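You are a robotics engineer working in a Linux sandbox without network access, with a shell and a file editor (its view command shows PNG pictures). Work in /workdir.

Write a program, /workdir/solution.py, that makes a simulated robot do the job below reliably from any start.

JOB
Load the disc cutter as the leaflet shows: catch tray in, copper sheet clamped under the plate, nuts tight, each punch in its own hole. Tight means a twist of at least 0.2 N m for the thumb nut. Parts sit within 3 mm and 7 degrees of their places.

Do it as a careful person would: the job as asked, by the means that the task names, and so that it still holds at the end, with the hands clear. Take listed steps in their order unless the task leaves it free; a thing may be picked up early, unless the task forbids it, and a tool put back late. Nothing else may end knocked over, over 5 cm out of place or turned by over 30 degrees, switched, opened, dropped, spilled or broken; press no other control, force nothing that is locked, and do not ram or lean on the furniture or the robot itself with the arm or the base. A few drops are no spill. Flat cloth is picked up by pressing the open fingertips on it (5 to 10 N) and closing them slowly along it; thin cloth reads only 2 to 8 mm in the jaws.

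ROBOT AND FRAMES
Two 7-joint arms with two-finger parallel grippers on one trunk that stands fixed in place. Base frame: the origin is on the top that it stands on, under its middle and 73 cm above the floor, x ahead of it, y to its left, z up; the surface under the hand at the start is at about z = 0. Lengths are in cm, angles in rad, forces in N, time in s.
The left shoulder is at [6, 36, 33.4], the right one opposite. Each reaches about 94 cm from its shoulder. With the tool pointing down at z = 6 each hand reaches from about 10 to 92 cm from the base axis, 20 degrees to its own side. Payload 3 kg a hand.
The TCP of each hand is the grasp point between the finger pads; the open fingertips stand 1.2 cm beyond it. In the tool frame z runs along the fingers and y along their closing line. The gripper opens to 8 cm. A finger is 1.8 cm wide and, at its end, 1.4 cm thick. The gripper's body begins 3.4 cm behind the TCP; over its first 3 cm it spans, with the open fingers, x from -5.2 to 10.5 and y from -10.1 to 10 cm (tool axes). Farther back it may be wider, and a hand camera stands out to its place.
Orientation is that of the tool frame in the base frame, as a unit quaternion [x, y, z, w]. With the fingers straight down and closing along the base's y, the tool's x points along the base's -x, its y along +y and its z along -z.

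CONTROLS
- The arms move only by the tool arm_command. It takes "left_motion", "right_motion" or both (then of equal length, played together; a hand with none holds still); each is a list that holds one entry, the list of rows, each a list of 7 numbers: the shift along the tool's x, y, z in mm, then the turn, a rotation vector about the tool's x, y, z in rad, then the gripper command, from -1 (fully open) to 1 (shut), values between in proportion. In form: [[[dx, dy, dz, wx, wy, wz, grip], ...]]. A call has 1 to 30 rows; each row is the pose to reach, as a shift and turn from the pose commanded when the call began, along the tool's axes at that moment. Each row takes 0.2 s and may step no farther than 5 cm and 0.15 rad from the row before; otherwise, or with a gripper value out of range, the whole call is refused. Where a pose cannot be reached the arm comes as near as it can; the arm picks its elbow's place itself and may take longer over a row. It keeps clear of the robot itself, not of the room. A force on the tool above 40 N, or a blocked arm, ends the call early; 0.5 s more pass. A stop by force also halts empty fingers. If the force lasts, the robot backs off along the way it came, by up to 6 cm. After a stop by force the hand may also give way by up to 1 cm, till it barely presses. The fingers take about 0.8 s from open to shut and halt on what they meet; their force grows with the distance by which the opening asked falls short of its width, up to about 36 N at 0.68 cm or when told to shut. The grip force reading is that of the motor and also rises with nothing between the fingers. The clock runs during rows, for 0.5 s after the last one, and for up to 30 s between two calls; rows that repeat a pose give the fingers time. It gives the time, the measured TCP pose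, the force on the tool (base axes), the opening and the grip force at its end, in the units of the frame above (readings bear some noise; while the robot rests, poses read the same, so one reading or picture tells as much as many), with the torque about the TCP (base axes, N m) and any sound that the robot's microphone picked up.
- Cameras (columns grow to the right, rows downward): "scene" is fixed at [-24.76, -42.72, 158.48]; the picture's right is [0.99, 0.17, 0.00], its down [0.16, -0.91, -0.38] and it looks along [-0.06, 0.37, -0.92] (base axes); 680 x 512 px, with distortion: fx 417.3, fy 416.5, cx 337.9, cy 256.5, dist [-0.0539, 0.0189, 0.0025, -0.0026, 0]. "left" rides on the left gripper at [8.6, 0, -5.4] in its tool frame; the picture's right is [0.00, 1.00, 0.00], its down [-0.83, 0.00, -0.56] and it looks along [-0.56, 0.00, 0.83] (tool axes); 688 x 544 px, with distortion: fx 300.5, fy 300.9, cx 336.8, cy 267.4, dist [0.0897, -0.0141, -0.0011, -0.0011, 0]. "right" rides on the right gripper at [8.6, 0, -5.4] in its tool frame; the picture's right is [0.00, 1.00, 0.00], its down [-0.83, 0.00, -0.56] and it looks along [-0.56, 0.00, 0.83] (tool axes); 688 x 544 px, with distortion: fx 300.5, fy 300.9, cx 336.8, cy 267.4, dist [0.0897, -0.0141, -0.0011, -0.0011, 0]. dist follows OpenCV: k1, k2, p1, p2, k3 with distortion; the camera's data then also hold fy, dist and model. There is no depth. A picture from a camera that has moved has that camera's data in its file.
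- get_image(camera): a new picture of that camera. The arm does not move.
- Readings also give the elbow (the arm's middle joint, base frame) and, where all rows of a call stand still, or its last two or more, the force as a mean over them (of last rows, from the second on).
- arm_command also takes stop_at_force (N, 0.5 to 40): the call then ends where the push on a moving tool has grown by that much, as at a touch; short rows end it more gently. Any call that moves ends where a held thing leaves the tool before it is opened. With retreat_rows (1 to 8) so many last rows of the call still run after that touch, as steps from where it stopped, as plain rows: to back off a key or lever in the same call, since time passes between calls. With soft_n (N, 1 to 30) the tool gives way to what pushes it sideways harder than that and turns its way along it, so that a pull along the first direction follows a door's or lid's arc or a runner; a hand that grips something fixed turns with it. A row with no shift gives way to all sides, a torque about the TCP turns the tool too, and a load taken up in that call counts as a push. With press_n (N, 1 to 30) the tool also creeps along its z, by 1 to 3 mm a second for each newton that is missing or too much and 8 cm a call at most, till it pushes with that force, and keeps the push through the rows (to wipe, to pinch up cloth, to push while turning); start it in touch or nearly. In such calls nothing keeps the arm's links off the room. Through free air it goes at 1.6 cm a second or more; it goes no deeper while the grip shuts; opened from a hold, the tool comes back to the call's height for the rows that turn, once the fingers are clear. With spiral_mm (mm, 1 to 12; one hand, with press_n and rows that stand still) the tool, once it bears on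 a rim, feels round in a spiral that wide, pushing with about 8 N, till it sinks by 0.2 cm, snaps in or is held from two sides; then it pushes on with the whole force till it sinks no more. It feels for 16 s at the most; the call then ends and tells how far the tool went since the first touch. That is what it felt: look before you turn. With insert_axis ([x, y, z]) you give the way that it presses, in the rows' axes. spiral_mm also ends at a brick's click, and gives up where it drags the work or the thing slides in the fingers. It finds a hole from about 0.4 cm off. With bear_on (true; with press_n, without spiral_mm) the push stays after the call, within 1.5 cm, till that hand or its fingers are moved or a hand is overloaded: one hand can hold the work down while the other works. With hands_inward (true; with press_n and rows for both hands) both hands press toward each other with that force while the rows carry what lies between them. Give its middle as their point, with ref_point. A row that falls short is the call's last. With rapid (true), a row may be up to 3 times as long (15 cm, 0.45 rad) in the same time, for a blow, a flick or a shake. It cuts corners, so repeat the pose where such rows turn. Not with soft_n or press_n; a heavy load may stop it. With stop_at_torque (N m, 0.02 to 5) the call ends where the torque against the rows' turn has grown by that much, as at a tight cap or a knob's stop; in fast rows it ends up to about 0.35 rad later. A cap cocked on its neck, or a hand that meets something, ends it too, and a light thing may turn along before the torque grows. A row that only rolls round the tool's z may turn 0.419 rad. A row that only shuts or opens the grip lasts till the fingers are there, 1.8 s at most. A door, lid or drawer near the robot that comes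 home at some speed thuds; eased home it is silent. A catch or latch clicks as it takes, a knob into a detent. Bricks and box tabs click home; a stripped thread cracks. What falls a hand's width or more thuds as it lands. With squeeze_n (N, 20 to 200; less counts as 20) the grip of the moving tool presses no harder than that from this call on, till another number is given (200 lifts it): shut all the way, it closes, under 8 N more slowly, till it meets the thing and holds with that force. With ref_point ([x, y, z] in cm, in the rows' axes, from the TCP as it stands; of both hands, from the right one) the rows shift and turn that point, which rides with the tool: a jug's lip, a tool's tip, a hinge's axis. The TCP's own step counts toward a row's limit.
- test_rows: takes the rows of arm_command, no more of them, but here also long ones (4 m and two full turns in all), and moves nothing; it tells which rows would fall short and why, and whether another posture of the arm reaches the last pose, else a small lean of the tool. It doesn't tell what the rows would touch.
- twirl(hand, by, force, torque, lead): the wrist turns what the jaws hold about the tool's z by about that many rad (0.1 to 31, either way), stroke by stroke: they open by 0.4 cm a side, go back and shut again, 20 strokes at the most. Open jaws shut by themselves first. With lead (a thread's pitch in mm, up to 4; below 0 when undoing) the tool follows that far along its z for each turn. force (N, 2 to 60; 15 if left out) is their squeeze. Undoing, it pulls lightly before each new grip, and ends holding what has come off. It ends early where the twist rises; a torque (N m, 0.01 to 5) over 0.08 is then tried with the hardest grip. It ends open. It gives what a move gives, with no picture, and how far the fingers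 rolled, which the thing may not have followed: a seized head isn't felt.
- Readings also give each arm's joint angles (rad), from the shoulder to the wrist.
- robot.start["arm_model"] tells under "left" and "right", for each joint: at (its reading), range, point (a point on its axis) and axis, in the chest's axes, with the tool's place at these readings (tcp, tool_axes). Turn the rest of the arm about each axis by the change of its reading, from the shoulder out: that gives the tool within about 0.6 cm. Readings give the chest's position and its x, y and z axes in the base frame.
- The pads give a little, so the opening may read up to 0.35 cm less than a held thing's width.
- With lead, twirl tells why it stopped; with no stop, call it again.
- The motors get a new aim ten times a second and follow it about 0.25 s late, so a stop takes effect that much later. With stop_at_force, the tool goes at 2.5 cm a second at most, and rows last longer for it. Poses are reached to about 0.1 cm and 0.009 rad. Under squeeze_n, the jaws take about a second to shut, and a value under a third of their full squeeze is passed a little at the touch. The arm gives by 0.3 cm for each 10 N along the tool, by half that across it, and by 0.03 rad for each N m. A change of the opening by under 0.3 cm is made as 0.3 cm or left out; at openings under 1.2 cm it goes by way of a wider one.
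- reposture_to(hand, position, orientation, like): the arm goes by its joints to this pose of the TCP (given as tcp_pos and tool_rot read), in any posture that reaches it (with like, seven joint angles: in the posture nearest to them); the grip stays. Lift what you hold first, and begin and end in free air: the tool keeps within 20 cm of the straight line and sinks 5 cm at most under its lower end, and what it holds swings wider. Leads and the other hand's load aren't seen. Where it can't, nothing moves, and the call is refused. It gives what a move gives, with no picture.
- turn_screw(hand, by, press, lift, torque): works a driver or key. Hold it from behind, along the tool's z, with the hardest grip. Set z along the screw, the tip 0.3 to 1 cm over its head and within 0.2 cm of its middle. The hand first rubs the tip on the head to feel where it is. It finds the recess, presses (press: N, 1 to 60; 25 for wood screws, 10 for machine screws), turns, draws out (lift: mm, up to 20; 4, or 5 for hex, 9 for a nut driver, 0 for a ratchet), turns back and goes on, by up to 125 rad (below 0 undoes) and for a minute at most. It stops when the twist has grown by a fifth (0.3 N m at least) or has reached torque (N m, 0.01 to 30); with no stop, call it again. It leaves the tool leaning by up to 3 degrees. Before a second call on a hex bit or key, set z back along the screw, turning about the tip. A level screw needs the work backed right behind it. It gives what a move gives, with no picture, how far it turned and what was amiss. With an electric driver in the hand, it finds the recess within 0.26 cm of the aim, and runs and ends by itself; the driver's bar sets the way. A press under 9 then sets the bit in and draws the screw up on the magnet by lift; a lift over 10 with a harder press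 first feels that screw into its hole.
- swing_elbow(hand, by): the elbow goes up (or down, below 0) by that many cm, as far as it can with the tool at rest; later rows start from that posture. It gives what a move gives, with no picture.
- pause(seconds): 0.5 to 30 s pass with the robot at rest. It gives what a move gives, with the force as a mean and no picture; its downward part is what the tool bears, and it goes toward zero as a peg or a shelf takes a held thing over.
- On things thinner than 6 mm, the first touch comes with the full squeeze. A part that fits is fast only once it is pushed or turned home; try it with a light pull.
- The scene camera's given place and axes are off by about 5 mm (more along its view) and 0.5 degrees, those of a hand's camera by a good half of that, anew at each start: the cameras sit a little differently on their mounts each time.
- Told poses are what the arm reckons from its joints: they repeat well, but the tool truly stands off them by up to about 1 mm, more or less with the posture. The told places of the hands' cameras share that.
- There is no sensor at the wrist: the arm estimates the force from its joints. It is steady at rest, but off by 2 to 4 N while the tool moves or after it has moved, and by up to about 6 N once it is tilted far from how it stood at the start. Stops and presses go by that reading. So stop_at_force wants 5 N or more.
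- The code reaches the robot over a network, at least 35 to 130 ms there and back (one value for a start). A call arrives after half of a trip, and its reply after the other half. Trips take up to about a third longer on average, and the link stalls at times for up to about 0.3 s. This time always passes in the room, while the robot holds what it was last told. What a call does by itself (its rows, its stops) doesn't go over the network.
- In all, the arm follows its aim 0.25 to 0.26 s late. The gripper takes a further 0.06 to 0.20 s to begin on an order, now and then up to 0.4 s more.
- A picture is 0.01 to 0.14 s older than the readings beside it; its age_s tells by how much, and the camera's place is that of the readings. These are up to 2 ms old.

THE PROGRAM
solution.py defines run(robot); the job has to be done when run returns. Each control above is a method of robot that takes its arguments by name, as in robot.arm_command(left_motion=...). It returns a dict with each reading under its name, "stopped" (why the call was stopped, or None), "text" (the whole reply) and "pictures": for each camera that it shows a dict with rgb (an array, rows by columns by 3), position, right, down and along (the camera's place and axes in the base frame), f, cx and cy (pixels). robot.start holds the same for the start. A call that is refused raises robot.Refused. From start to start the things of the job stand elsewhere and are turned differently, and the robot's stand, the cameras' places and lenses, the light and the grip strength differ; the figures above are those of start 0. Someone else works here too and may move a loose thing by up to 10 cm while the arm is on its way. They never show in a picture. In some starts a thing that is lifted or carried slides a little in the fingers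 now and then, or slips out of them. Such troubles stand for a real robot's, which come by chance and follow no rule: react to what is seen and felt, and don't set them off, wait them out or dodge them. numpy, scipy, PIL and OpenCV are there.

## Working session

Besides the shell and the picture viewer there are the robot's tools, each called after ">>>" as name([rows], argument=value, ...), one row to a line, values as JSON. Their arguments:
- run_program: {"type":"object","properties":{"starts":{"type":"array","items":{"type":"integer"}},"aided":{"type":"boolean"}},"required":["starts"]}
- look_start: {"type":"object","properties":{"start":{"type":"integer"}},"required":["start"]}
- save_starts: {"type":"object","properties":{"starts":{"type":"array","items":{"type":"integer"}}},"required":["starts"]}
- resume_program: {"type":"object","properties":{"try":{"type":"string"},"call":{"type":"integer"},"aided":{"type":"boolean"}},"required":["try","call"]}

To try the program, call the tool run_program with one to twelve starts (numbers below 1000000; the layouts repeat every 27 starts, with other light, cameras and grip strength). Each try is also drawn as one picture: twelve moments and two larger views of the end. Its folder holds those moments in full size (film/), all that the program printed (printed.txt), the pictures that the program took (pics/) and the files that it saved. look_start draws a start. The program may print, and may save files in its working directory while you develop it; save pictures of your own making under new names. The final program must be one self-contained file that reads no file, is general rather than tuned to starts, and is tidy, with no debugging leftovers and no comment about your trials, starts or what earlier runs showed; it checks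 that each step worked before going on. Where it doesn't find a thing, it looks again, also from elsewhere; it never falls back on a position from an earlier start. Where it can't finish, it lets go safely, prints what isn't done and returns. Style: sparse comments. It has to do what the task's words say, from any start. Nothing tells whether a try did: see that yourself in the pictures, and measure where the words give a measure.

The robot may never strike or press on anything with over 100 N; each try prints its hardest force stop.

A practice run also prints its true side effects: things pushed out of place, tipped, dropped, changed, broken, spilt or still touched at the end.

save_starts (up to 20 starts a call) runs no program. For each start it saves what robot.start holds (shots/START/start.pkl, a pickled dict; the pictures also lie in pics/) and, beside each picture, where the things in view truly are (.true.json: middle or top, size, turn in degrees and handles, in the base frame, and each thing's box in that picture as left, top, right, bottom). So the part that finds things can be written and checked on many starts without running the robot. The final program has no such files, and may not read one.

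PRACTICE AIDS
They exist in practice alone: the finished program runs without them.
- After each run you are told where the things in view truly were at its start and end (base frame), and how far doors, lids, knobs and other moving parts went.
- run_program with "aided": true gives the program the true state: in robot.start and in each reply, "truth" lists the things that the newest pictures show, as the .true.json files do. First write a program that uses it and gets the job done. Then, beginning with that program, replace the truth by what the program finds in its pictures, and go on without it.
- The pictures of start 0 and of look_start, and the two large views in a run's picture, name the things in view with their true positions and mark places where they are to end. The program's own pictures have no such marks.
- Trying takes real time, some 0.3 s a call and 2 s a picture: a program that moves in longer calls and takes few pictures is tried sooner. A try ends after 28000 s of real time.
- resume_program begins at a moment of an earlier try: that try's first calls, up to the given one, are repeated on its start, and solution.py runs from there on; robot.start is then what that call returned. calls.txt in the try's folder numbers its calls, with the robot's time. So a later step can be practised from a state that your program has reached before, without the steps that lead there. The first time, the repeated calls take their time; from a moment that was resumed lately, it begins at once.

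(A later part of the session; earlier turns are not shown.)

```bash
cd /workdir; pkill -f tdry; ls; wc -l src/*.py; cat src/a_head.py src/b_arm.py
```

```text
bench0.pkl
bench1.pkl
bench10.pkl
bench11.pkl
bench21.pkl
bench25.pkl
bench26.pkl
bench29.pkl
bench4.pkl
bench44.pkl
bench5.pkl
bench7.pkl
build.sh
c3.pkl
dev.py
dev.sh
e1.py
e2.py
e3.py
e4.py
e5.py
e6.py
e7.py
ehead.py
g1.py
g2.py
g3.py
g4.py
g5.py
k1.py
k2.py
lib.py
mkbench.py
o1.txt
o2.txt
pics
runs
s1.py
shots
show.py
solution.py
src
start0
summ.py
summ2.py
t.py
tdry.py
tf.sh
tfind.py
v.png
xlib.py
z_debug.py
  170 src/a_head.py
   89 src/b_arm.py
   97 src/c_view.py
  182 src/d_fit.py
  372 src/e_find.py
  103 src/f_drive.py
  142 src/g_plan.py
  253 src/h_moves.py
  366 src/i_job.py
 1774 total
"""Loads a disc cutter: catch tray, copper sheet, guide plate, two thumb nuts and six punches.

Lengths are in cm. Every part is found with the hand cameras, and each grasp is chosen with a
model of the arms and of what stands on the bench.
"""
import copy
import functools
import math

import cv2
import numpy as np
from scipy import ndimage
from scipy.optimize import linear_sum_assignment
from scipy.sparse.csgraph import dijkstra
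from scipy.spatial.transform import Rotation

HANDS = ('left', 'right')
X, Y, Z = np.eye(3)

# The cutter's frame: origin on the bench under the base, x toward the back stop, y toward the small holes.
BOARD_TOP, SLOT_FLOOR, DIE_TOP, STUD_TOP = 0.9, 1.2, 5.1, 8.0
SHEET_TOP, PLATE_TOP = 5.2, 6.4
STUD_Y = 8.6
HOLE_Y = {1.0: 5.9, 1.2: 4.1, 1.4: 2.1, 1.6: -0.1, 1.9: -2.55, 2.2: -5.3}
PUNCH_LENGTH, NUT_RADIUS, NUT_HEIGHT = 5.2, 1.3, 1.5
TAB_X, TRAY_RUN, NUT_DROP = -4.85, 6.3, 0.8
FINGERTIP, HOVER = 1.2, 7.0


class Trouble(Exception):
    """A step did not come off; the caller may look again and retry."""


# ---------------------------------------------------------------- geometry

def turn(axis, degrees):
    return cv2.Rodrigues(np.asarray(axis, float) * math.radians(degrees))[0]


def unit(v):
    return np.asarray(v, float) / np.maximum(np.linalg.norm(v, axis=-1, keepdims=True), 1e-9)


def ramp(value, zero, one):
    return np.clip((value - zero) / (one - zero), 0, 1)


def pose(position=(0, 0, 0), axes=None):
    T = np.eye(4)
    T[:3, 3] = position
    if axes is not None:
        T[:3, :3] = axes
    return T


def twisted(x):
    """The pose for a shift and a rotation vector."""
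    return pose(x[:3], cv2.Rodrigues(np.array(x[3:6], float))[0])


def apply(T, points):
    return np.asarray(points, float) @ T[:3, :3].T + T[:3, 3]


def inverse(T):
    return pose(-T[:3, :3].T @ T[:3, 3], T[:3, :3].T)


def moved(T, shift):
    return pose(T[:3, 3] + shift, T[:3, :3])


def rotvec(R):
    return Rotation.from_matrix(R).as_rotvec()


def heading(T):
    return math.degrees(math.atan2(T[1, 0], T[0, 0]))


def tilt_of(T):
    return math.degrees(math.acos(np.clip(T[2, 2], -1, 1)))


def upright(T):
    return pose(T[:3, 3], turn(Z, heading(T)))


def swing_onto(a, b):
    """The shortest turn that takes direction a to direction b."""
    hinge = np.cross(unit(a), unit(b))
    return turn(unit(hinge) if hinge.any() else X, math.degrees(math.acos(np.clip(unit(a) @ unit(b), -1, 1))))


def tool_axes(yaw, lean=0.0):
    """Fingers down with the camera facing along yaw; a positive lean lifts the camera's side."""
    return turn(Z, yaw) @ turn(Y, lean) @ np.diag([-1.0, 1.0, -1.0])


def box_surface(low, high, step):
    ticks = [np.linspace(a, b, max(2, math.ceil((b - a) / step) + 1)) for a, b in zip(low, high)]
    grid = np.stack(np.meshgrid(*ticks, indexing='ij'), -1).reshape(-1, 3)
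    return grid[(np.isclose(grid, low) | np.isclose(grid, high)).any(1)]


class Solid:
    """A box, or a cylinder along z, given by its bounds in a frame."""

    def __init__(self, T, low, high, round_=False):
        low, high = np.array(low, float), np.array(high, float)
        self.T, self.half, self.round = T @ pose((low + high) / 2), (high - low) / 2, round_

    def placed(self, T):
        return Solid(T @ self.T, -self.half, self.half, self.round)

    def distance(self, points):
        local = np.abs((points - self.T[:3, 3]) @ self.T[:3, :3])
        if self.round:
            d = np.stack([np.hypot(local[..., 0], local[..., 1]) - self.half[0], local[..., 2] - self.half[2]], -1)
        else:
            d = local - self.half
        return np.linalg.norm(np.maximum(d, 0), axis=-1) + np.minimum(d.max(-1), 0)

    def surface(self, step=0.7):
        points = box_surface(-self.half, self.half, step)
        if self.round:
            radius = np.maximum(np.hypot(points[:, 0], points[:, 1]), self.half[0])
            points[:, :2] *= (self.half[0] / radius)[:, None]
        return apply(self.T, points)


def rod(T, radius, z0, z1):
    return Solid(T, (-radius, -radius, z0), (radius, radius, z1), True)


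def hidden(points, eye, solids):
    """Which of the points (n, 3) the solids hide from the eye."""
    if not len(solids):
        return np.zeros(len(points), bool)
    frames = np.array([solid.T for solid in solids])
    half = np.array([solid.half * ([0.92, 0.92, 1] if solid.round else 1) for solid in solids])[:, None] - 0.03
    start = (points - frames[:, None, :3, 3]) @ frames[:, :3, :3]
    way = (eye - points) @ frames[:, :3, :3] + 1e-9
    enter, leave = (-np.sign(way) * half - start) / way, (np.sign(way) * half - start) / way
    near = np.maximum(np.maximum(enter[..., 0], enter[..., 1]), enter[..., 2])
    far = np.minimum(np.minimum(leave[..., 0], leave[..., 1]), leave[..., 2])
    return ((near < far) & (far > 0) & (near < 1)).any(0)


def gap(points, solids, radii=0.0):
    """Least distance from each set of points (..., n, 3), taken as spheres, to the solids; 7 stands for far."""
    flat, radii = points.reshape(-1, 3), np.broadcast_to(radii, points.shape[:-1]).ravel()
    least, far = np.full(len(flat), 7.0), 7 + radii.max(initial=0)
    x, y, z = np.ascontiguousarray(flat.T)
    for solid in solids:
        (cx, cy, cz), (ex, ey, ez) = solid.T[:3, 3], np.abs(solid.T[:3, :3]) @ solid.half + far
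        near = np.flatnonzero((z < cz + ez) & (np.abs(x - cx) < ex) & (np.abs(y - cy) < ey))
        if len(near):
            least[near] = np.minimum(least[near], solid.distance(flat[near]) - radii[near])
    return least.reshape(points.shape[:-1]).min(-1, initial=7.0)


def carried(frames, points):
    """The points as they lie in each of several frames."""
    return points @ frames[..., :3, :3].swapaxes(-1, -2) + frames[..., None, :3, 3]


def apart(A, B):
    """The distance and the angle in degrees between two poses."""
    return np.linalg.norm(A[:3, 3] - B[:3, 3]), math.degrees(np.linalg.norm(rotvec(A[:3, :3].T @ B[:3, :3])))

# ---------------------------------------------------------------- the arms

HAND_BODY = np.concatenate([box_surface(*bounds) for bounds in (
    ((-2.1, -10.2, -5.0), (2.1, 10.2, -3.4), 0.9),
    ((-3.2, -10.4, -12.5), (3.2, 10.4, -6.0), 1.7),
    ((-5.3, -1.9, -8.5), (-2.0, 1.9, -4.2), 1.1),
    ((6.9, -2.0, -9.5), (11.3, 2.0, -4.2), 1.1),
    ((3.2, -1.2, -12.0), (9.0, 1.2, -8.0), 2.0))])
FINGER = np.concatenate([box_surface(*bounds) for bounds in (
    ((-0.9, 0.0, -0.7), (0.9, 1.45, FINGERTIP), 0.5),
    ((-1.0, 0.3, -2.0), (1.0, 2.1, -0.7), 0.7),
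    ((-1.1, 0.3, -3.4), (1.1, 2.7, -2.0), 0.8))])


def finger_points(width):
    one = FINGER + Y * width / 2
    return np.concatenate([one, one * [1, -1, 1]])


def hand_points(width):
    return np.concatenate([HAND_BODY, finger_points(width)])


class Chain:
    """Kinematics of one arm, for many postures at once."""

    RADII = np.array([6.5, 6.3, 6.3, 6.0, 5.5, 5.0, 5.0, 5.3, 5.3, 5.0, 4.8])

    def __init__(self, model, chest):
        self.at = np.array(model['at'])
        self.low, self.high = np.array(model['range']).T
        self.middle = (self.low + self.high) / 2
        self.point = apply(chest, model['point'])
        self.axis = np.array([chest[:3, :3] @ unit(a) for a in model['axis']])
        self.tool = chest @ pose(model['tcp'], Rotation.from_matrix(np.array(model['tool_axes']).T).as_matrix())
        self.shoulder = self.point[0]

    def forward(self, q):
        """Tool poses, and a point on and the direction of each joint's axis."""
        T = np.tile(np.eye(4), (len(q), 1, 1))
        points, axes = [], []
        for i, (point, axis) in enumerate(zip(self.point, self.axis)):
            points.append(T[:, :3, :3] @ point + T[:, :3, 3])
            axes.append(T[:, :3, :3] @ axis)
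            step = np.tile(np.eye(4), (len(q), 1, 1))
            step[:, :3, :3] = Rotation.from_rotvec(np.outer(q[:, i] - self.at[i], axis)).as_matrix()
            step[:, :3, 3] = point - step[:, :3, :3] @ point
            T = T @ step
        return T @ self.tool, np.stack(points, 1), np.stack(axes, 1)

    def solve(self, goals, q, hold_elbow=False, rounds=14):
        """Postures for the goals from first guesses q, and the room left to the joints' ends (< 0: no way)."""
        q = np.array(q, float)
        for _ in range(rounds):
            T, points, axes = self.forward(q)
            error = np.c_[(goals[:, :3, 3] - T[:, :3, 3]) / 30, rotvec(goals[:, :3, :3] @ T[:, :3, :3].swapaxes(1, 2))]
            J = np.concatenate([np.cross(axes, T[:, None, :3, 3] - points) / 30, axes], 2)
            if hold_elbow:
                J[:, 2] = 0
            step = (J @ np.linalg.solve(J.swapaxes(1, 2) @ J + 1e-3 * np.eye(6), error[..., None]))[..., 0]
            q += step / np.maximum(np.abs(step).max(1, keepdims=True) / 0.5, 1)
            if hold_elbow:
                q[:, 6] = (q[:, 6] - self.middle[6] + np.pi) % (2 * np.pi) - np.pi + self.middle[6]
        room = np.minimum(q - self.low, self.high - q) * [1, 1, 1, 2, 1, 1, 1]
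        return q, np.where(np.linalg.norm(error, axis=1) < 0.003, room.min(1), -1)

    def guess(self, goals, twist):
        """Elbow-up postures facing the goals, with the upper arm's joint set to twist."""
        reach = goals[:, :3, 3] - 20 * goals[:, :3, 2] - self.shoulder
        facing = np.arctan2(reach[:, 1], reach[:, 0]) * np.sign(self.axis[0, 2])
        q = np.tile([0, 0.05, 0, 2.4, 0, 0.7, 0], (len(goals), 1))
        q[:, 2] = twist
        q[:, 0] = facing - q[:, 2]
        T, _, axes = self.forward(q)
        a, b = T[:, :3, 1], goals[:, :3, 1]
        q[:, 6] = np.arctan2((np.cross(a, b) * axes[:, 6]).sum(1), (a * b).sum(1))
        return q

    def spheres(self, q):
        """Tool poses, and the centres of spheres that cover the links from the upper arm to the flange."""
        _, p, a = found = self.forward(q)
        back = -found[0][:, :3, 2]
        fore = p[:, 4] - p[:, 3]
        return found[0], np.stack([
            (p[:, 1] + 2 * p[:, 2]) / 3, p[:, 3] + 6.5 * a[:, 3], p[:, 3] - 6.5 * a[:, 3], p[:, 3] + 0.35 * fore,
            p[:, 3] + 0.65 * fore, p[:, 4] + 7 * a[:, 5], p[:, 4] - 7 * a[:, 5], p[:, 4], p[:, 6] + 14 * back,
            p[:, 6] + 7 * back, p[:, 6] + 2 * back], 1)
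```

```bash
cd /workdir; cat src/f_drive.py src/g_plan.py
```

```text
# ---------------------------------------------------------------- driving an arm

class Link:
    """The robot and its latest readings."""

    def __init__(self, robot):
        self.robot, self.reading = robot, robot.start

    def call(self, name, **arguments):
        reply = getattr(self.robot, name)(**arguments)
        if 'time_s' in reply:
            self.reading = reply
        if 'left the tool' in (reply.get('stopped') or ''):
            raise Trouble('a part slipped out of the fingers')
        return reply


class Arm:
    def __init__(self, link, name):
        start = link.robot.start
        self.link, self.name = link, name
        self.chain = Chain(start['arm_model'][name], pose(start['chest position'], np.array(start['chest axes']).T))
        self.side = np.sign(self.chain.shoulder[1])
        self.lens, self.other, self.rest = Lens(), None, None
        self.opening, self.load = 8.0, np.zeros((0, 3))

    def read(self, what):
        return np.array(self.link.reading[f'{self.name}_{what}'], float)

    @property
    def tool(self):
        return pose(self.read('tcp_pos'), Rotation.from_quat(self.read('tool_rot')).as_matrix())

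    @property
    def joints(self):
        return self.read('joint angles')

    @property
    def width(self):
        return float(self.read('width'))

    def rows(self, goals, pace):
        """Rows that lead through the goals in straight lines, pace cm to a row."""
        here, last, rows = inverse(self.tool), np.eye(4), []
        for goal in goals:
            goal = here @ goal
            shift, twist = goal[:3, 3] - last[:3, 3], rotvec(last[:3, :3].T @ goal[:3, :3])
            count = max(1, math.ceil(np.linalg.norm(shift) / pace), math.ceil(np.linalg.norm(twist) / 0.1))
            for part in np.arange(1, count + 1) / count:
                axes = last[:3, :3] @ Rotation.from_rotvec(part * twist).as_matrix()
                rows.append([*(10 * (last[:3, 3] + part * shift)).tolist(), *rotvec(axes).tolist(), 1 - self.opening / 4])
            last = goal
        return rows

    def command(self, rows, **options):
        return self.link.call('arm_command', **{self.name + '_motion': [rows]}, **options)

    def move(self, *goals, pace=2.5, rest=0, **options):
        """Straight moves; returns why they were stopped, or None."""
        rows = self.rows(goals, pace)
        while len(rows) + rest > 30:
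            pace *= 1.3
            rows = self.rows(goals, pace)
        return self.command(rows + rows[-1:] * rest, **options)['stopped']

    def wait(self, count=1, **options):
        return self.command([[0, 0, 0, 0, 0, 0, 1 - self.opening / 4]] * count, **options)['stopped']

    def ease(self, *goals, pace=0.5, force=8):
        """Straight moves that end at a touch; True if the tool got there."""
        stopped = self.move(*goals, pace=pace, rest=1, stop_at_force=force)
        if stopped and np.linalg.norm(self.read('contact_force')) < 0.4 * force and len(goals) == 1:
            self.move(*goals, pace=min(pace, 0.2), rest=1, stop_at_force=force)
        distance, angle = apart(self.tool, goals[-1])
        return distance < 0.3 and angle < 2

    def jaws(self, opening, **options):
        if opening != self.opening:
            self.opening = float(opening)
            self.wait(2, **options)

    def reaches(self, *goals):
        reply = self.link.call('test_rows', **{self.name + '_motion': [self.rows(goals, 3.0)[:30]]})
        return 'fall short' not in reply['text']

    def swing(self, q):
        """Go by the joints to a posture; False where the robot refuses."""
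        goal = self.chain.forward(q[None])[0][0]
        try:
            reply = self.link.call('reposture_to', hand=self.name, position=goal[:3, 3].tolist(), like=q.tolist(),
                                   orientation=Rotation.from_matrix(goal[:3, :3]).as_quat().tolist())
        except self.link.robot.Refused:
            return False
        if reply['stopped']:
            raise Trouble(f'the {self.name} arm was stopped on its way: {reply["stopped"]}')
        return True

    def look(self):
        self.wait()
        picture = self.link.call('get_image', camera=self.name)['pictures'][self.name]
        return View(picture, self.lens, self.tool, self.width)



# ---------------------------------------------------------------- ways for an arm

TWISTS = (0.3, 0.0, 0.7, 1.1, -0.4)


def trunk_of(arms):
    """The pole between the arms, and their feet."""
    solids = [rod(pose(), 5, 0, 7.5), rod(pose((-4, 0, 0)), 3, 0, 110)]
    for arm in arms:
        T = pose(arm.chain.shoulder * [1, 1, 0])
        solids += [rod(T, 8, 0, 28), Solid(T, (-16, -9.5, 0), (3.5, 9.5, 5))]
    return solids


def room_beside(tools, width, solids):
    """Room between the hand at these poses and loose things, beyond what must be kept."""
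    return np.minimum(gap(carried(tools, HAND_BODY), solids) - 0.45, gap(carried(tools, finger_points(width)), solids) - 0.12)


class Planner:
    """Finds postures and ways for one arm among the solids on the bench, with the other arm standing still."""

    def __init__(self, arm, other, other_joints, bench, without=()):
        self.arm, self.chain = arm, arm.chain
        self.trunk, self.room, self.things, self.supports = bench.trunk, bench.room(), bench.things(*without), bench.supports()
        tool, centres = other.chain.spheres(other_joints[None])
        _, points, axes = other.chain.forward(other_joints[None])
        self.other = [rod(pose(c), r - 0.8, 0.8 - r, r - 0.8) for c, r in zip(centres[0], Chain.RADII)]
        self.other += [Solid(tool[0], (-5.3, -10.4, -12), (11.3, 10.4, FINGERTIP)),
                       rod(pose(points[0, 1], swing_onto(Z, axes[0, 1])), 5.5, -10.5, 10.5)]

    def link_room(self, q):
        _, centres = self.chain.spheres(q)
        return np.minimum.reduce([gap(centres, self.room, Chain.RADII) - 2.0,
                                  gap(centres, self.things + self.supports, Chain.RADII) - 0.5,
                                  gap(centres[:, 4:], self.trunk + self.other, Chain.RADII[4:]) - 1.2,
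                                  gap(centres[:, :4], self.trunk[:2] + self.other, Chain.RADII[:4]) - 2.0])

    def hand_room(self, tools, width):
        """Room around the hand, beyond what must be kept; negative where it would touch."""
        body, fingers = carried(tools, HAND_BODY), carried(tools, finger_points(width))
        room = np.minimum.reduce([room_beside(tools, width, self.things), gap(body, self.supports) - 0.35,
                                  gap(body[:, ::2], self.room) - 0.7, gap(fingers, self.room) - 0.4,
                                  gap(body[:, ::2], self.trunk + self.other) - 2.0, gap(fingers[:, ::5], self.trunk) - 2.0])
        floor = gap(fingers, self.supports) - 0.1
        return np.where(floor < 0, np.minimum(room, floor), room)

    def postures(self, paths):
        """For paths (n, k, 4, 4) of tool poses, the best posture at each first pose and its worth (< 0: none)."""
        count = len(paths)
        best, worth = np.zeros((count, 7)), np.full(count, -1.0)
        for twist in TWISTS:
            todo = np.flatnonzero(worth < 0.8)
            if not len(todo):
                break
            start, room = self.chain.solve(paths[todo, 0], self.chain.guess(paths[todo, 0], twist), True)
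            q, value = start, np.ones(len(todo))
            for k in range(paths.shape[1]):
                if k:
                    q, room = self.chain.solve(paths[todo, k], q, rounds=5)
                value = np.minimum.reduce([value, (room - 0.07) / 0.3, self.link_room(q) / 2.5])
            better = value > worth[todo] + 0.05 * (worth[todo] > 0)
            best[todo[better]], worth[todo[better]] = start[better], value[better]
        return best, worth

    def leg_is_clear(self, a, b):
        """Whether the straight way between two postures keeps its distance, or at least that of its ends."""
        q = np.linspace(a, b, max(5, math.ceil(np.abs(b - a).max() / 0.05)))
        links = self.link_room(q)
        if links.min() < min(-0.3, links[0] - 0.1):
            return False
        tools = self.chain.forward(q)[0]
        points = carried(tools, np.concatenate([hand_points(self.arm.width)[::2], self.arm.load]))
        away = np.linalg.norm(tools[:, None, :3, 3] - tools[[0, -1], :3, 3], axis=2)
        for solids, kept in ((self.things + self.supports + self.room, 2.0), (self.trunk + self.other, 1.5)):
            room = gap(points, solids)
            if (room < np.minimum((np.minimum(room[[0, -1]], 1.0) - 0.1 + 0.2 * away).min(1), kept)).any():
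                return False
        return points[..., 2].min() > -0.5

    def stopovers(self, q):
        """Postures above the given one, and toward the open middle of the bench."""
        tool = self.chain.forward(q[None])[0][0]
        outward = unit((tool[:3, 3] - self.chain.shoulder) * [1, 1, 0])
        inward = unit(np.array([30, 0, 0]) - tool[:3, 3] * [1, 1, 0])
        shifts = [6 * Z, 12 * Z, 8 * Z + 7 * inward, 8 * Z + 6 * outward, 20 * Z + 8 * inward, 10 * Z + 16 * inward]
        found, room = self.chain.solve(np.array([moved(tool, s) for s in shifts]), np.tile(q, (len(shifts), 1)))
        return list(found[room > 0.06])

    def hubs(self, *ends):
        """Postures in free air, with the wrist rolled as at the ends."""
        side = self.arm.side
        places = ((34, 4, 26), (40, 22, 36), (26, -6, 24), (36, -12, 36), (44, 38, 42))
        tools = np.array([pose((x, side * y, z), tool_axes(-side * 70)) for x, y, z in places])
        found, room = self.chain.solve(tools, self.chain.guess(tools, 0.3), True)
        return [np.r_[q[:6], end[6]] for q in found[room > 0] for end in ends]

    def way(self, goal, refused):
        """The shortest clear way to a posture as a list of postures, or None."""
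        start = self.arm.joints
        nodes = np.array([start, goal, *self.stopovers(start), *self.stopovers(goal), *self.hubs(start, goal)])
        length = np.abs(nodes[:, None] - nodes).max(2) + 0.6
        for leg in refused:
            length[np.ix_(*(np.abs(nodes - q).max(1) < 0.1 for q in leg))] = 0
        clear = set()
        while True:
            before, path = dijkstra(length, indices=0, return_predecessors=True)[1], [1]
            if before[1] < 0:
                return None
            while path[0]:
                path.insert(0, before[path[0]])
            for leg in zip(path, path[1:]):
                if leg not in clear and not self.leg_is_clear(*nodes[list(leg)]):
                    length[leg] = 0
                    break
                clear.add(leg)
            else:
                return nodes[path[1:]]

    def travel(self, goal):
        """Take the arm to a posture; False if there is no way."""
        refused = []
        while len(refused) < 5:
            way = self.way(goal, refused)
            if way is None:
                break
            for q in way:
                here = self.arm.joints
                if np.abs(q - here).max() > 0.01 and not self.arm.swing(q):
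                    refused.append((here, q))
                    break
            else:
                return True
        return False

    def lookouts(self, tools):
        """Postures for those of the tool poses that can be reached with room to spare."""
        tools = np.array(tools)
        postures, worth = self.postures(tools[:, None])
        return list(postures[(worth > 0) & (self.hand_room(tools, 8) > 0.8)])
```

```bash
cd /workdir; cat src/h_moves.py
```

```text
# ---------------------------------------------------------------- choosing grips and moves

class Grip:
    """The tool's pose in a part's frame. The open jaws may come aside of it or rolled, and draw the part over."""

    def __init__(self, tool, width, cost=0.0, play=1.6, aside=0.0, roll=0.0, squeeze=40):
        self.tool, self.width, self.cost, self.squeeze = tool, width, cost, squeeze
        self.approach = tool @ pose(aside * Y, turn(X, roll))
        self.opening = min(width + play + 2 * abs(aside), 8)


@functools.cache
def grips_for(part):
    """The ways to hold a part, the safest first."""
    def at(point, yaw, lean, back=0.0, shift=0.0):
        return pose(point, tool_axes(yaw, lean)) @ pose((shift, 0, -back))

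    def lowest(lean):
        return FINGERTIP * math.cos(math.radians(lean)) + 0.9 * abs(math.sin(math.radians(lean))) + 0.22

    if part.shape is TRAY:
        grips = [Grip(at((TAB_X, 0, lowest(lean) + rise), yaw, lean), 1.6, abs(lean) / 20 + 2 * rise + yaw / 600)
                 for yaw in (0, 180) for lean in (0, 15, -15, 30, -30) for rise in (0, 0.5)]
        grips += [Grip(at((0, y, lowest(0) + rise), yaw, 0), 6.6, 3 + 2 * rise, squeeze=20)
                  for y in (2.5, -2.5) for yaw in (90, -90) for rise in (0, 0.5)]
    elif part.shape is SHEET:
        grips = [Grip(at((0, y, lowest(lean) - 1.1 + rise), 90, lean), 5.4, abs(y) / 5 + abs(lean) / 15 + 3 * rise, squeeze=20)
                 for y in (0, 2, -2, 4, -4) for lean in (0, 15, -15) for rise in (0, 0.35, 0.6)]
    elif part.shape is PLATE:
        holds = [(0, 0), (1.2, 0), (-1.2, 0)] + [(side * y, -side * lean) for side in (1, -1) for y, lean in ((0, 15), (1.2, 30), (2.8, 30))]
        offsets = [(aside, 0) for aside in (0, 0.5, -0.5, 1, -1)] + [(aside, roll) for aside in (0, 0.6, -0.6) for roll in (7, -7)]
        grips = [Grip(at((0, y, lowest(lean) + rise), yaw, lean * yaw / 90), 4.2,
                      abs(y) + abs(lean) / 12 + 2 * rise + abs(aside) + abs(roll) / 4, 1.2 - 0.6 * abs(aside), aside, roll)
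                 for y, lean in holds for yaw in (90, -90) for rise in (0.03, 0.35) for aside, roll in offsets]
    elif part.shape is NUT:
        grips = [Grip(at((0, 0, 1.0), 0, lean, back, shift), 2 * NUT_RADIUS, abs(lean) / 20 + 3 * (back - 0.42) + 2 * abs(shift), play)
                 for lean in (0, 15, -15, 30, -30, 45, -45, 60, 70)
                 for back, shift, play in ((0.42, 0, 1.6), (0.7, 0, 1.0), (0.6, 0.45, 1.0), (0.6, -0.45, 1.0))]
    else:
        grips = [Grip(at((0, 0, z), 0, lean), part.size, abs(lean) / 15 + 2 * (z - 4.3), play)
                 for lean in (0, 15, -15, 30, -30) for z, play in ((4.3, 1.6), (4.8, 1.0))]
        grips += [Grip(at((0, 0, 4.4), 0, lean, back), part.size, 2.5 + back)
                  for lean in (70, 66, 74, -40, -44) for back in (0.1, 0.4, 0.7)]
        lying = [(lean, z) for lean in (90, -90, 75, -75, 105, -105) for z in (2.6, 3.7, 1.5)] + [(-110, 0.8), (140, 0.8)]
        grips += [Grip(at((0, 0, z), 0, lean, max(0.1, lowest(90 - abs(lean)) - part.size / 2)), part.size,
                       3.5 + abs(abs(lean) - 90) / 30 + abs(z - 2.6) / 2, 1.2) for lean, z in lying]
    grips = [grip for grip in grips if gap(apply(grip.approach, hand_points(grip.opening)), part.shape.blocks) > 0.1]
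    return sorted(grips, key=lambda grip: grip.cost)


def likenesses(part, T, step=15):
    """The poses in which the part would lie just as it does at T."""
    if part.shape is NUT or part.size:
        if tilt_of(T) > 2:
            T = T @ pose(axes=turn(Z, math.degrees(math.atan2(T[2, 1], T[2, 0]))))
        turns = np.arange(0, 360, step) if abs(T[2, 2]) > 0.9 else (0, 180, 15, -15, 165, 195)
    else:
        turns = (0, 180) if part.shape is SHEET else (0,)
    return [T @ pose(axes=turn(Z, angle)) for angle in turns]


def run_in(part, goal, final):
    """The part's poses on its way from above down to the goal."""
    if final and part.shape is TRAY:
        return [goal @ pose((x, 0, z)) for x, z in [(-TRAY_RUN, z) for z in (HOVER, 4, 2, 0.1)] + [(-3, 0.1), (0, 0.1)]]
    return [moved(goal, z * Z) for z in (HOVER, 4, 2, 0)]


class End:
    """One end of a move: the part's pose there, the posture above it, and the parts that are in the way."""

    def __init__(self, T, posture, cost, blockers, swept):
        self.T, self.posture, self.cost, self.blockers, self.swept = T, posture, cost, blockers, swept


class Move:
    def __init__(self, part, arm, grip, pick, place, goals, final):
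        self.part, self.arm, self.grip, self.pick, self.place, self.goals, self.final = part, arm, grip, pick, place, goals, final
        self.cost = grip.cost + pick.cost + place.cost
        self.blockers = place.blockers + pick.blockers


class Chooser:
    """Decides which hand takes which part where, and by which grip."""

    def __init__(self, bench, arms):
        self.bench, self.arms, self.barred = bench, arms, []

    def way_out(self, part, T):
        """The part's poses as it is taken from its place."""
        inside = inverse(self.bench.cutter.T) @ T
        if part.shape is TRAY and -TRAY_RUN < inside[0, 3] < 1 and abs(inside[1, 3]) < 1 and inside[2, 3] < 2:
            T = moved(T, -(TRAY_RUN + inside[0, 3]) * self.bench.cutter.T[:3, 0])
            return [moved(T, z * Z) for z in (0.05, 2, 4, HOVER)]
        return [moved(T, z * Z) for z in (0.8, 2, 4, HOVER)]

    def best_end(self, arm, part, poses, paths, widths, margin, costs, fixed):
        """The cheapest of the tool's paths, one for each pose; it carries the part where the width is None."""
        bench, (grip, paths) = self.bench, paths
        loose = [other for other in bench.parts if other is not part and other.T is not None and not other.done]
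        planner = Planner(arm, arm.other, arm.other.rest, bench, [part] + loose)
        widths, carries = [grip.width if w is None else w for w in widths], [w is None for w in widths]
        paths, deepest = np.array(paths), len(widths) // 2
        alive = np.flatnonzero(paths[:, deepest, 2, 2] < -0.15)
        for hand, tool in self.barred:
            if hand is arm:
                alive = [i for i in alive if not all(np.less(apart(paths[i, 0], tool), (2, 12)))]
        alive, room = np.array(alive, int), np.full(len(paths), 7.0)
        for k in sorted(range(len(widths)), key=lambda k: abs(k - deepest)):
            room[alive] = np.minimum(room[alive], planner.hand_room(paths[alive, k], widths[k]))
            alive = alive[room[alive] > 0]
        if not len(alive):
            return None
        paths, room = paths[alive], room[alive]
        load = carried(paths[:, carries] @ inverse(grip.tool), part.shape.points).reshape(len(paths), -1, 3)
        blocked = np.zeros((len(paths), len(loose)), bool)
        for i, other in enumerate(loose):
            if gap(paths[:, deepest, :3, 3], other.solids(), 12.0) < 2:
                beside = np.min([room_beside(paths[:, k], w, other.solids()) for k, w in enumerate(widths)], 0)
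                blocked[:, i] = (beside < 0) | (gap(load, other.solids()) < margin)
                room = np.where(blocked[:, i], room, np.minimum(room, beside))
        cost = 2 * ramp(room, 0.8, 0) + 5 * blocked.sum(1) + np.broadcast_to(costs, len(poses))[alive]
        usable = ~blocked[:, [other in fixed for other in loose]].any(1)
        order = [i for i in np.argsort(cost) if usable[i]]
        for batch in (order[:30], order[30:150]):
            if batch:
                postures, worth = planner.postures(paths[batch][:, sorted({0, deepest - 1, deepest, len(widths) - 1})])
                total = np.where(worth > 0, cost[batch] + 1.5 * (1 - worth) + 0.1 * np.abs(postures[:, 6] - arm.chain.middle[6]), np.inf)
                if np.isfinite(total.min()):
                    i = batch[total.argmin()]
                    swept = np.concatenate([carried(paths[i], hand_points(grip.opening)[::3]).reshape(-1, 3), load[i]])
                    blockers = [other for other, hit in zip(loose, blocked[i]) if hit]
                    return End(poses[alive[i]], postures[total.argmin()], total.min(), blockers, swept)
        return None

    def pick_end(self, arm, part, grip, fixed):
        poses = likenesses(part, part.T)
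        drawn = grip.approach @ inverse(grip.tool)
        paths = [[T @ grip.approach @ pose(-back * Z) for back in (HOVER, 4.5, 3, 1.5, 0)]
                 + [lifted @ drawn @ grip.tool for lifted in self.way_out(part, T)] for T in poses]
        return self.best_end(arm, part, poses, (grip, paths), [grip.opening] * 5 + [None] * 4, -0.3, 0, fixed)

    def place_end(self, arm, part, grip, goals, final, fixed):
        rated = [(T, cost) for goal, cost in goals for T in likenesses(part, goal, 15 if final else 30)]
        if not rated:
            return None
        if not (final or part.size or part.shape is SHEET):
            drop = np.clip(0.2 - apply(grip.tool, finger_points(grip.width))[:, 2].min(), 0, 0.8)
            rated = [(moved(T, drop * Z), cost) for T, cost in rated]
        paths = [[step @ grip.tool for step in run_in(part, T, final)] for T, _ in rated]
        paths = [path + [path[-1] @ pose(-back * Z) for back in (0, 2.5, HOVER)] for path in paths]
        widths = [None] * (len(paths[0]) - 3) + [min(grip.width + 1.0, 8)] * 3
        poses, costs = zip(*rated)
        return self.best_end(arm, part, poses, (grip, paths), widths, 0.6, costs, fixed)

    def best_move(self, part, goals, final, fixed):
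        best = None
        for grip in grips_for(part) if goals else ():
            if best and best.cost < grip.cost + 1.0:
                break
            for arm in self.arms:
                pick = self.pick_end(arm, part, grip, fixed)
                if pick and (best is None or grip.cost + pick.cost < best.cost - 0.2):
                    place = self.place_end(arm, part, grip, goals, final, fixed if final else self.bench.parts)
                    move = place and Move(part, arm, grip, pick, place, goals, final)
                    if move and (best is None or move.cost < best.cost):
                        best = move
        return best

    def spots(self, part, attitudes, needed=np.zeros((0, 3)), count=8):
        """Free, flat places to set the part down, with their costs."""
        bench = self.bench
        if part.shape is SHEET:
            return [] if part.home is None else [(part.home, 0)]
        taken = bench.things(part) + bench.room() + bench.trunk + bench.supports()[2:]
        if not bench.tray.done and part is not bench.tray:
            taken.append(Solid(bench.cutter.T, (-13, -7, 0), (0, 7, 9)))
        grid = np.stack(np.meshgrid(np.arange(-23, 30, 1.5), np.arange(-36, 41, 1.5), 0), -1).reshape(-1, 3)
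        grid, found = apply(bench.board, grid) * [1, 1, 0], []
        reach = np.linalg.norm(grid[:, None] - [arm.chain.shoulder * [1, 1, 0] for arm in self.arms], axis=2)
        awkward = np.maximum(np.abs(reach - 48) - 12, 0).min(1) / 4 + np.linalg.norm(grid - bench.cutter.T[:3, 3], axis=1) / 40
        for axes in attitudes:
            T = pose(axes=bench.board[:3, :3] @ axes) @ pose(-part.shape.middle)
            T = moved(T, -apply(T, part.shape.points)[:, 2].min() * Z)
            points = apply(T, part.shape.points)
            points = points[::max(1, len(points) // 50)]
            wider = (points + 0.9 * unit(points * [1, 1, 0])) * [1, 1, 0]
            board = BOARD.solids(bench.board)[0].distance(grid[:, None] + wider + 0.4 * Z)
            ground = np.where(board.max(1) < 0, BOARD_TOP, np.where(board.min(1) > 0, 0, np.nan))
            flat = np.flatnonzero(np.isfinite(ground))
            places = grid[flat] + ground[flat, None] * Z
            room = gap(places[:, None] + points, taken)
            for i in np.flatnonzero(room > 1.5):
                found.append((awkward[flat[i]] + 3 * ramp(room[i], 7, 1.5), moved(T, places[i])))
        kept = []
        for cost, T in sorted(found, key=first):
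            fresh = all(apart(T, other)[0] > 4 or apart(T, other)[1] > 20 for other, _ in kept)
            if fresh and np.linalg.norm(T[:2, 3] - part.T[:2, 3]) + apart(T, part.T)[1] / 10 > 3 and gap(needed, part.shape.solids(T)) > 1.5:
                kept.append((T, cost))
                if len(kept) == count:
                    break
        return kept

    def attitudes(self, part, upright=True):
        if part.size:
            return [np.eye(3)] if upright else headings(45, axes=turn(Y, 90))
        return [np.eye(3)] if part.shape is NUT else headings(90)

    def springboards(self, part, spots, onward):
        """The first few spots from which onward() finds a move for the part, with its cost added."""
        origin, good = part.T, []
        for T, cost in spots:
            part.T = T
            move = onward()
            good += [(T, cost + move.cost)] if move else []
            if len(good) == 4:
                break
        part.T = origin
        return good

    def aside(self, part, final, fixed, needed):
        """A move that sets the part down elsewhere: upright, or else lying where it can be stood up."""
        def to_seat():
            return self.best_move(part, self.seats(part), True, fixed)

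        def stand_up():
            return self.best_move(part, self.spots(part, self.attitudes(part), count=6), False, self.bench.parts)

        spots = self.spots(part, self.attitudes(part), needed, 12)
        move = self.best_move(part, self.springboards(part, spots, to_seat) if final else spots, False, fixed)
        if move or not part.size or tilt_of(part.T) < 45:
            return move
        spots = self.spots(part, self.attitudes(part, False), needed, 48)
        return self.best_move(part, self.springboards(part, spots, stand_up), False, fixed)

    def seats(self, part):
        rise = (STUD_TOP - NUT_DROP - PLATE_TOP) * (part.shape is NUT)
        return [(moved(T, rise * Z), 0) for T in self.bench.seats(part)]

    def next_move(self, part, final=True, fixed=(), needed=np.zeros((0, 3))):
        """What to do now to get the part to its seat, or out of the way; None if nothing helps."""
        fixed = list(fixed)
        while True:
            move = final and self.best_move(part, self.seats(part), True, fixed) or self.aside(part, final, fixed, needed)
            if not move or not move.blockers:
                return move
            swept = np.concatenate([needed, move.pick.swept, move.place.swept])
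            clearing = self.next_move(move.blockers[0], False, fixed + [part], swept)
            if clearing:
                return clearing
            fixed.append(move.blockers[0])
```

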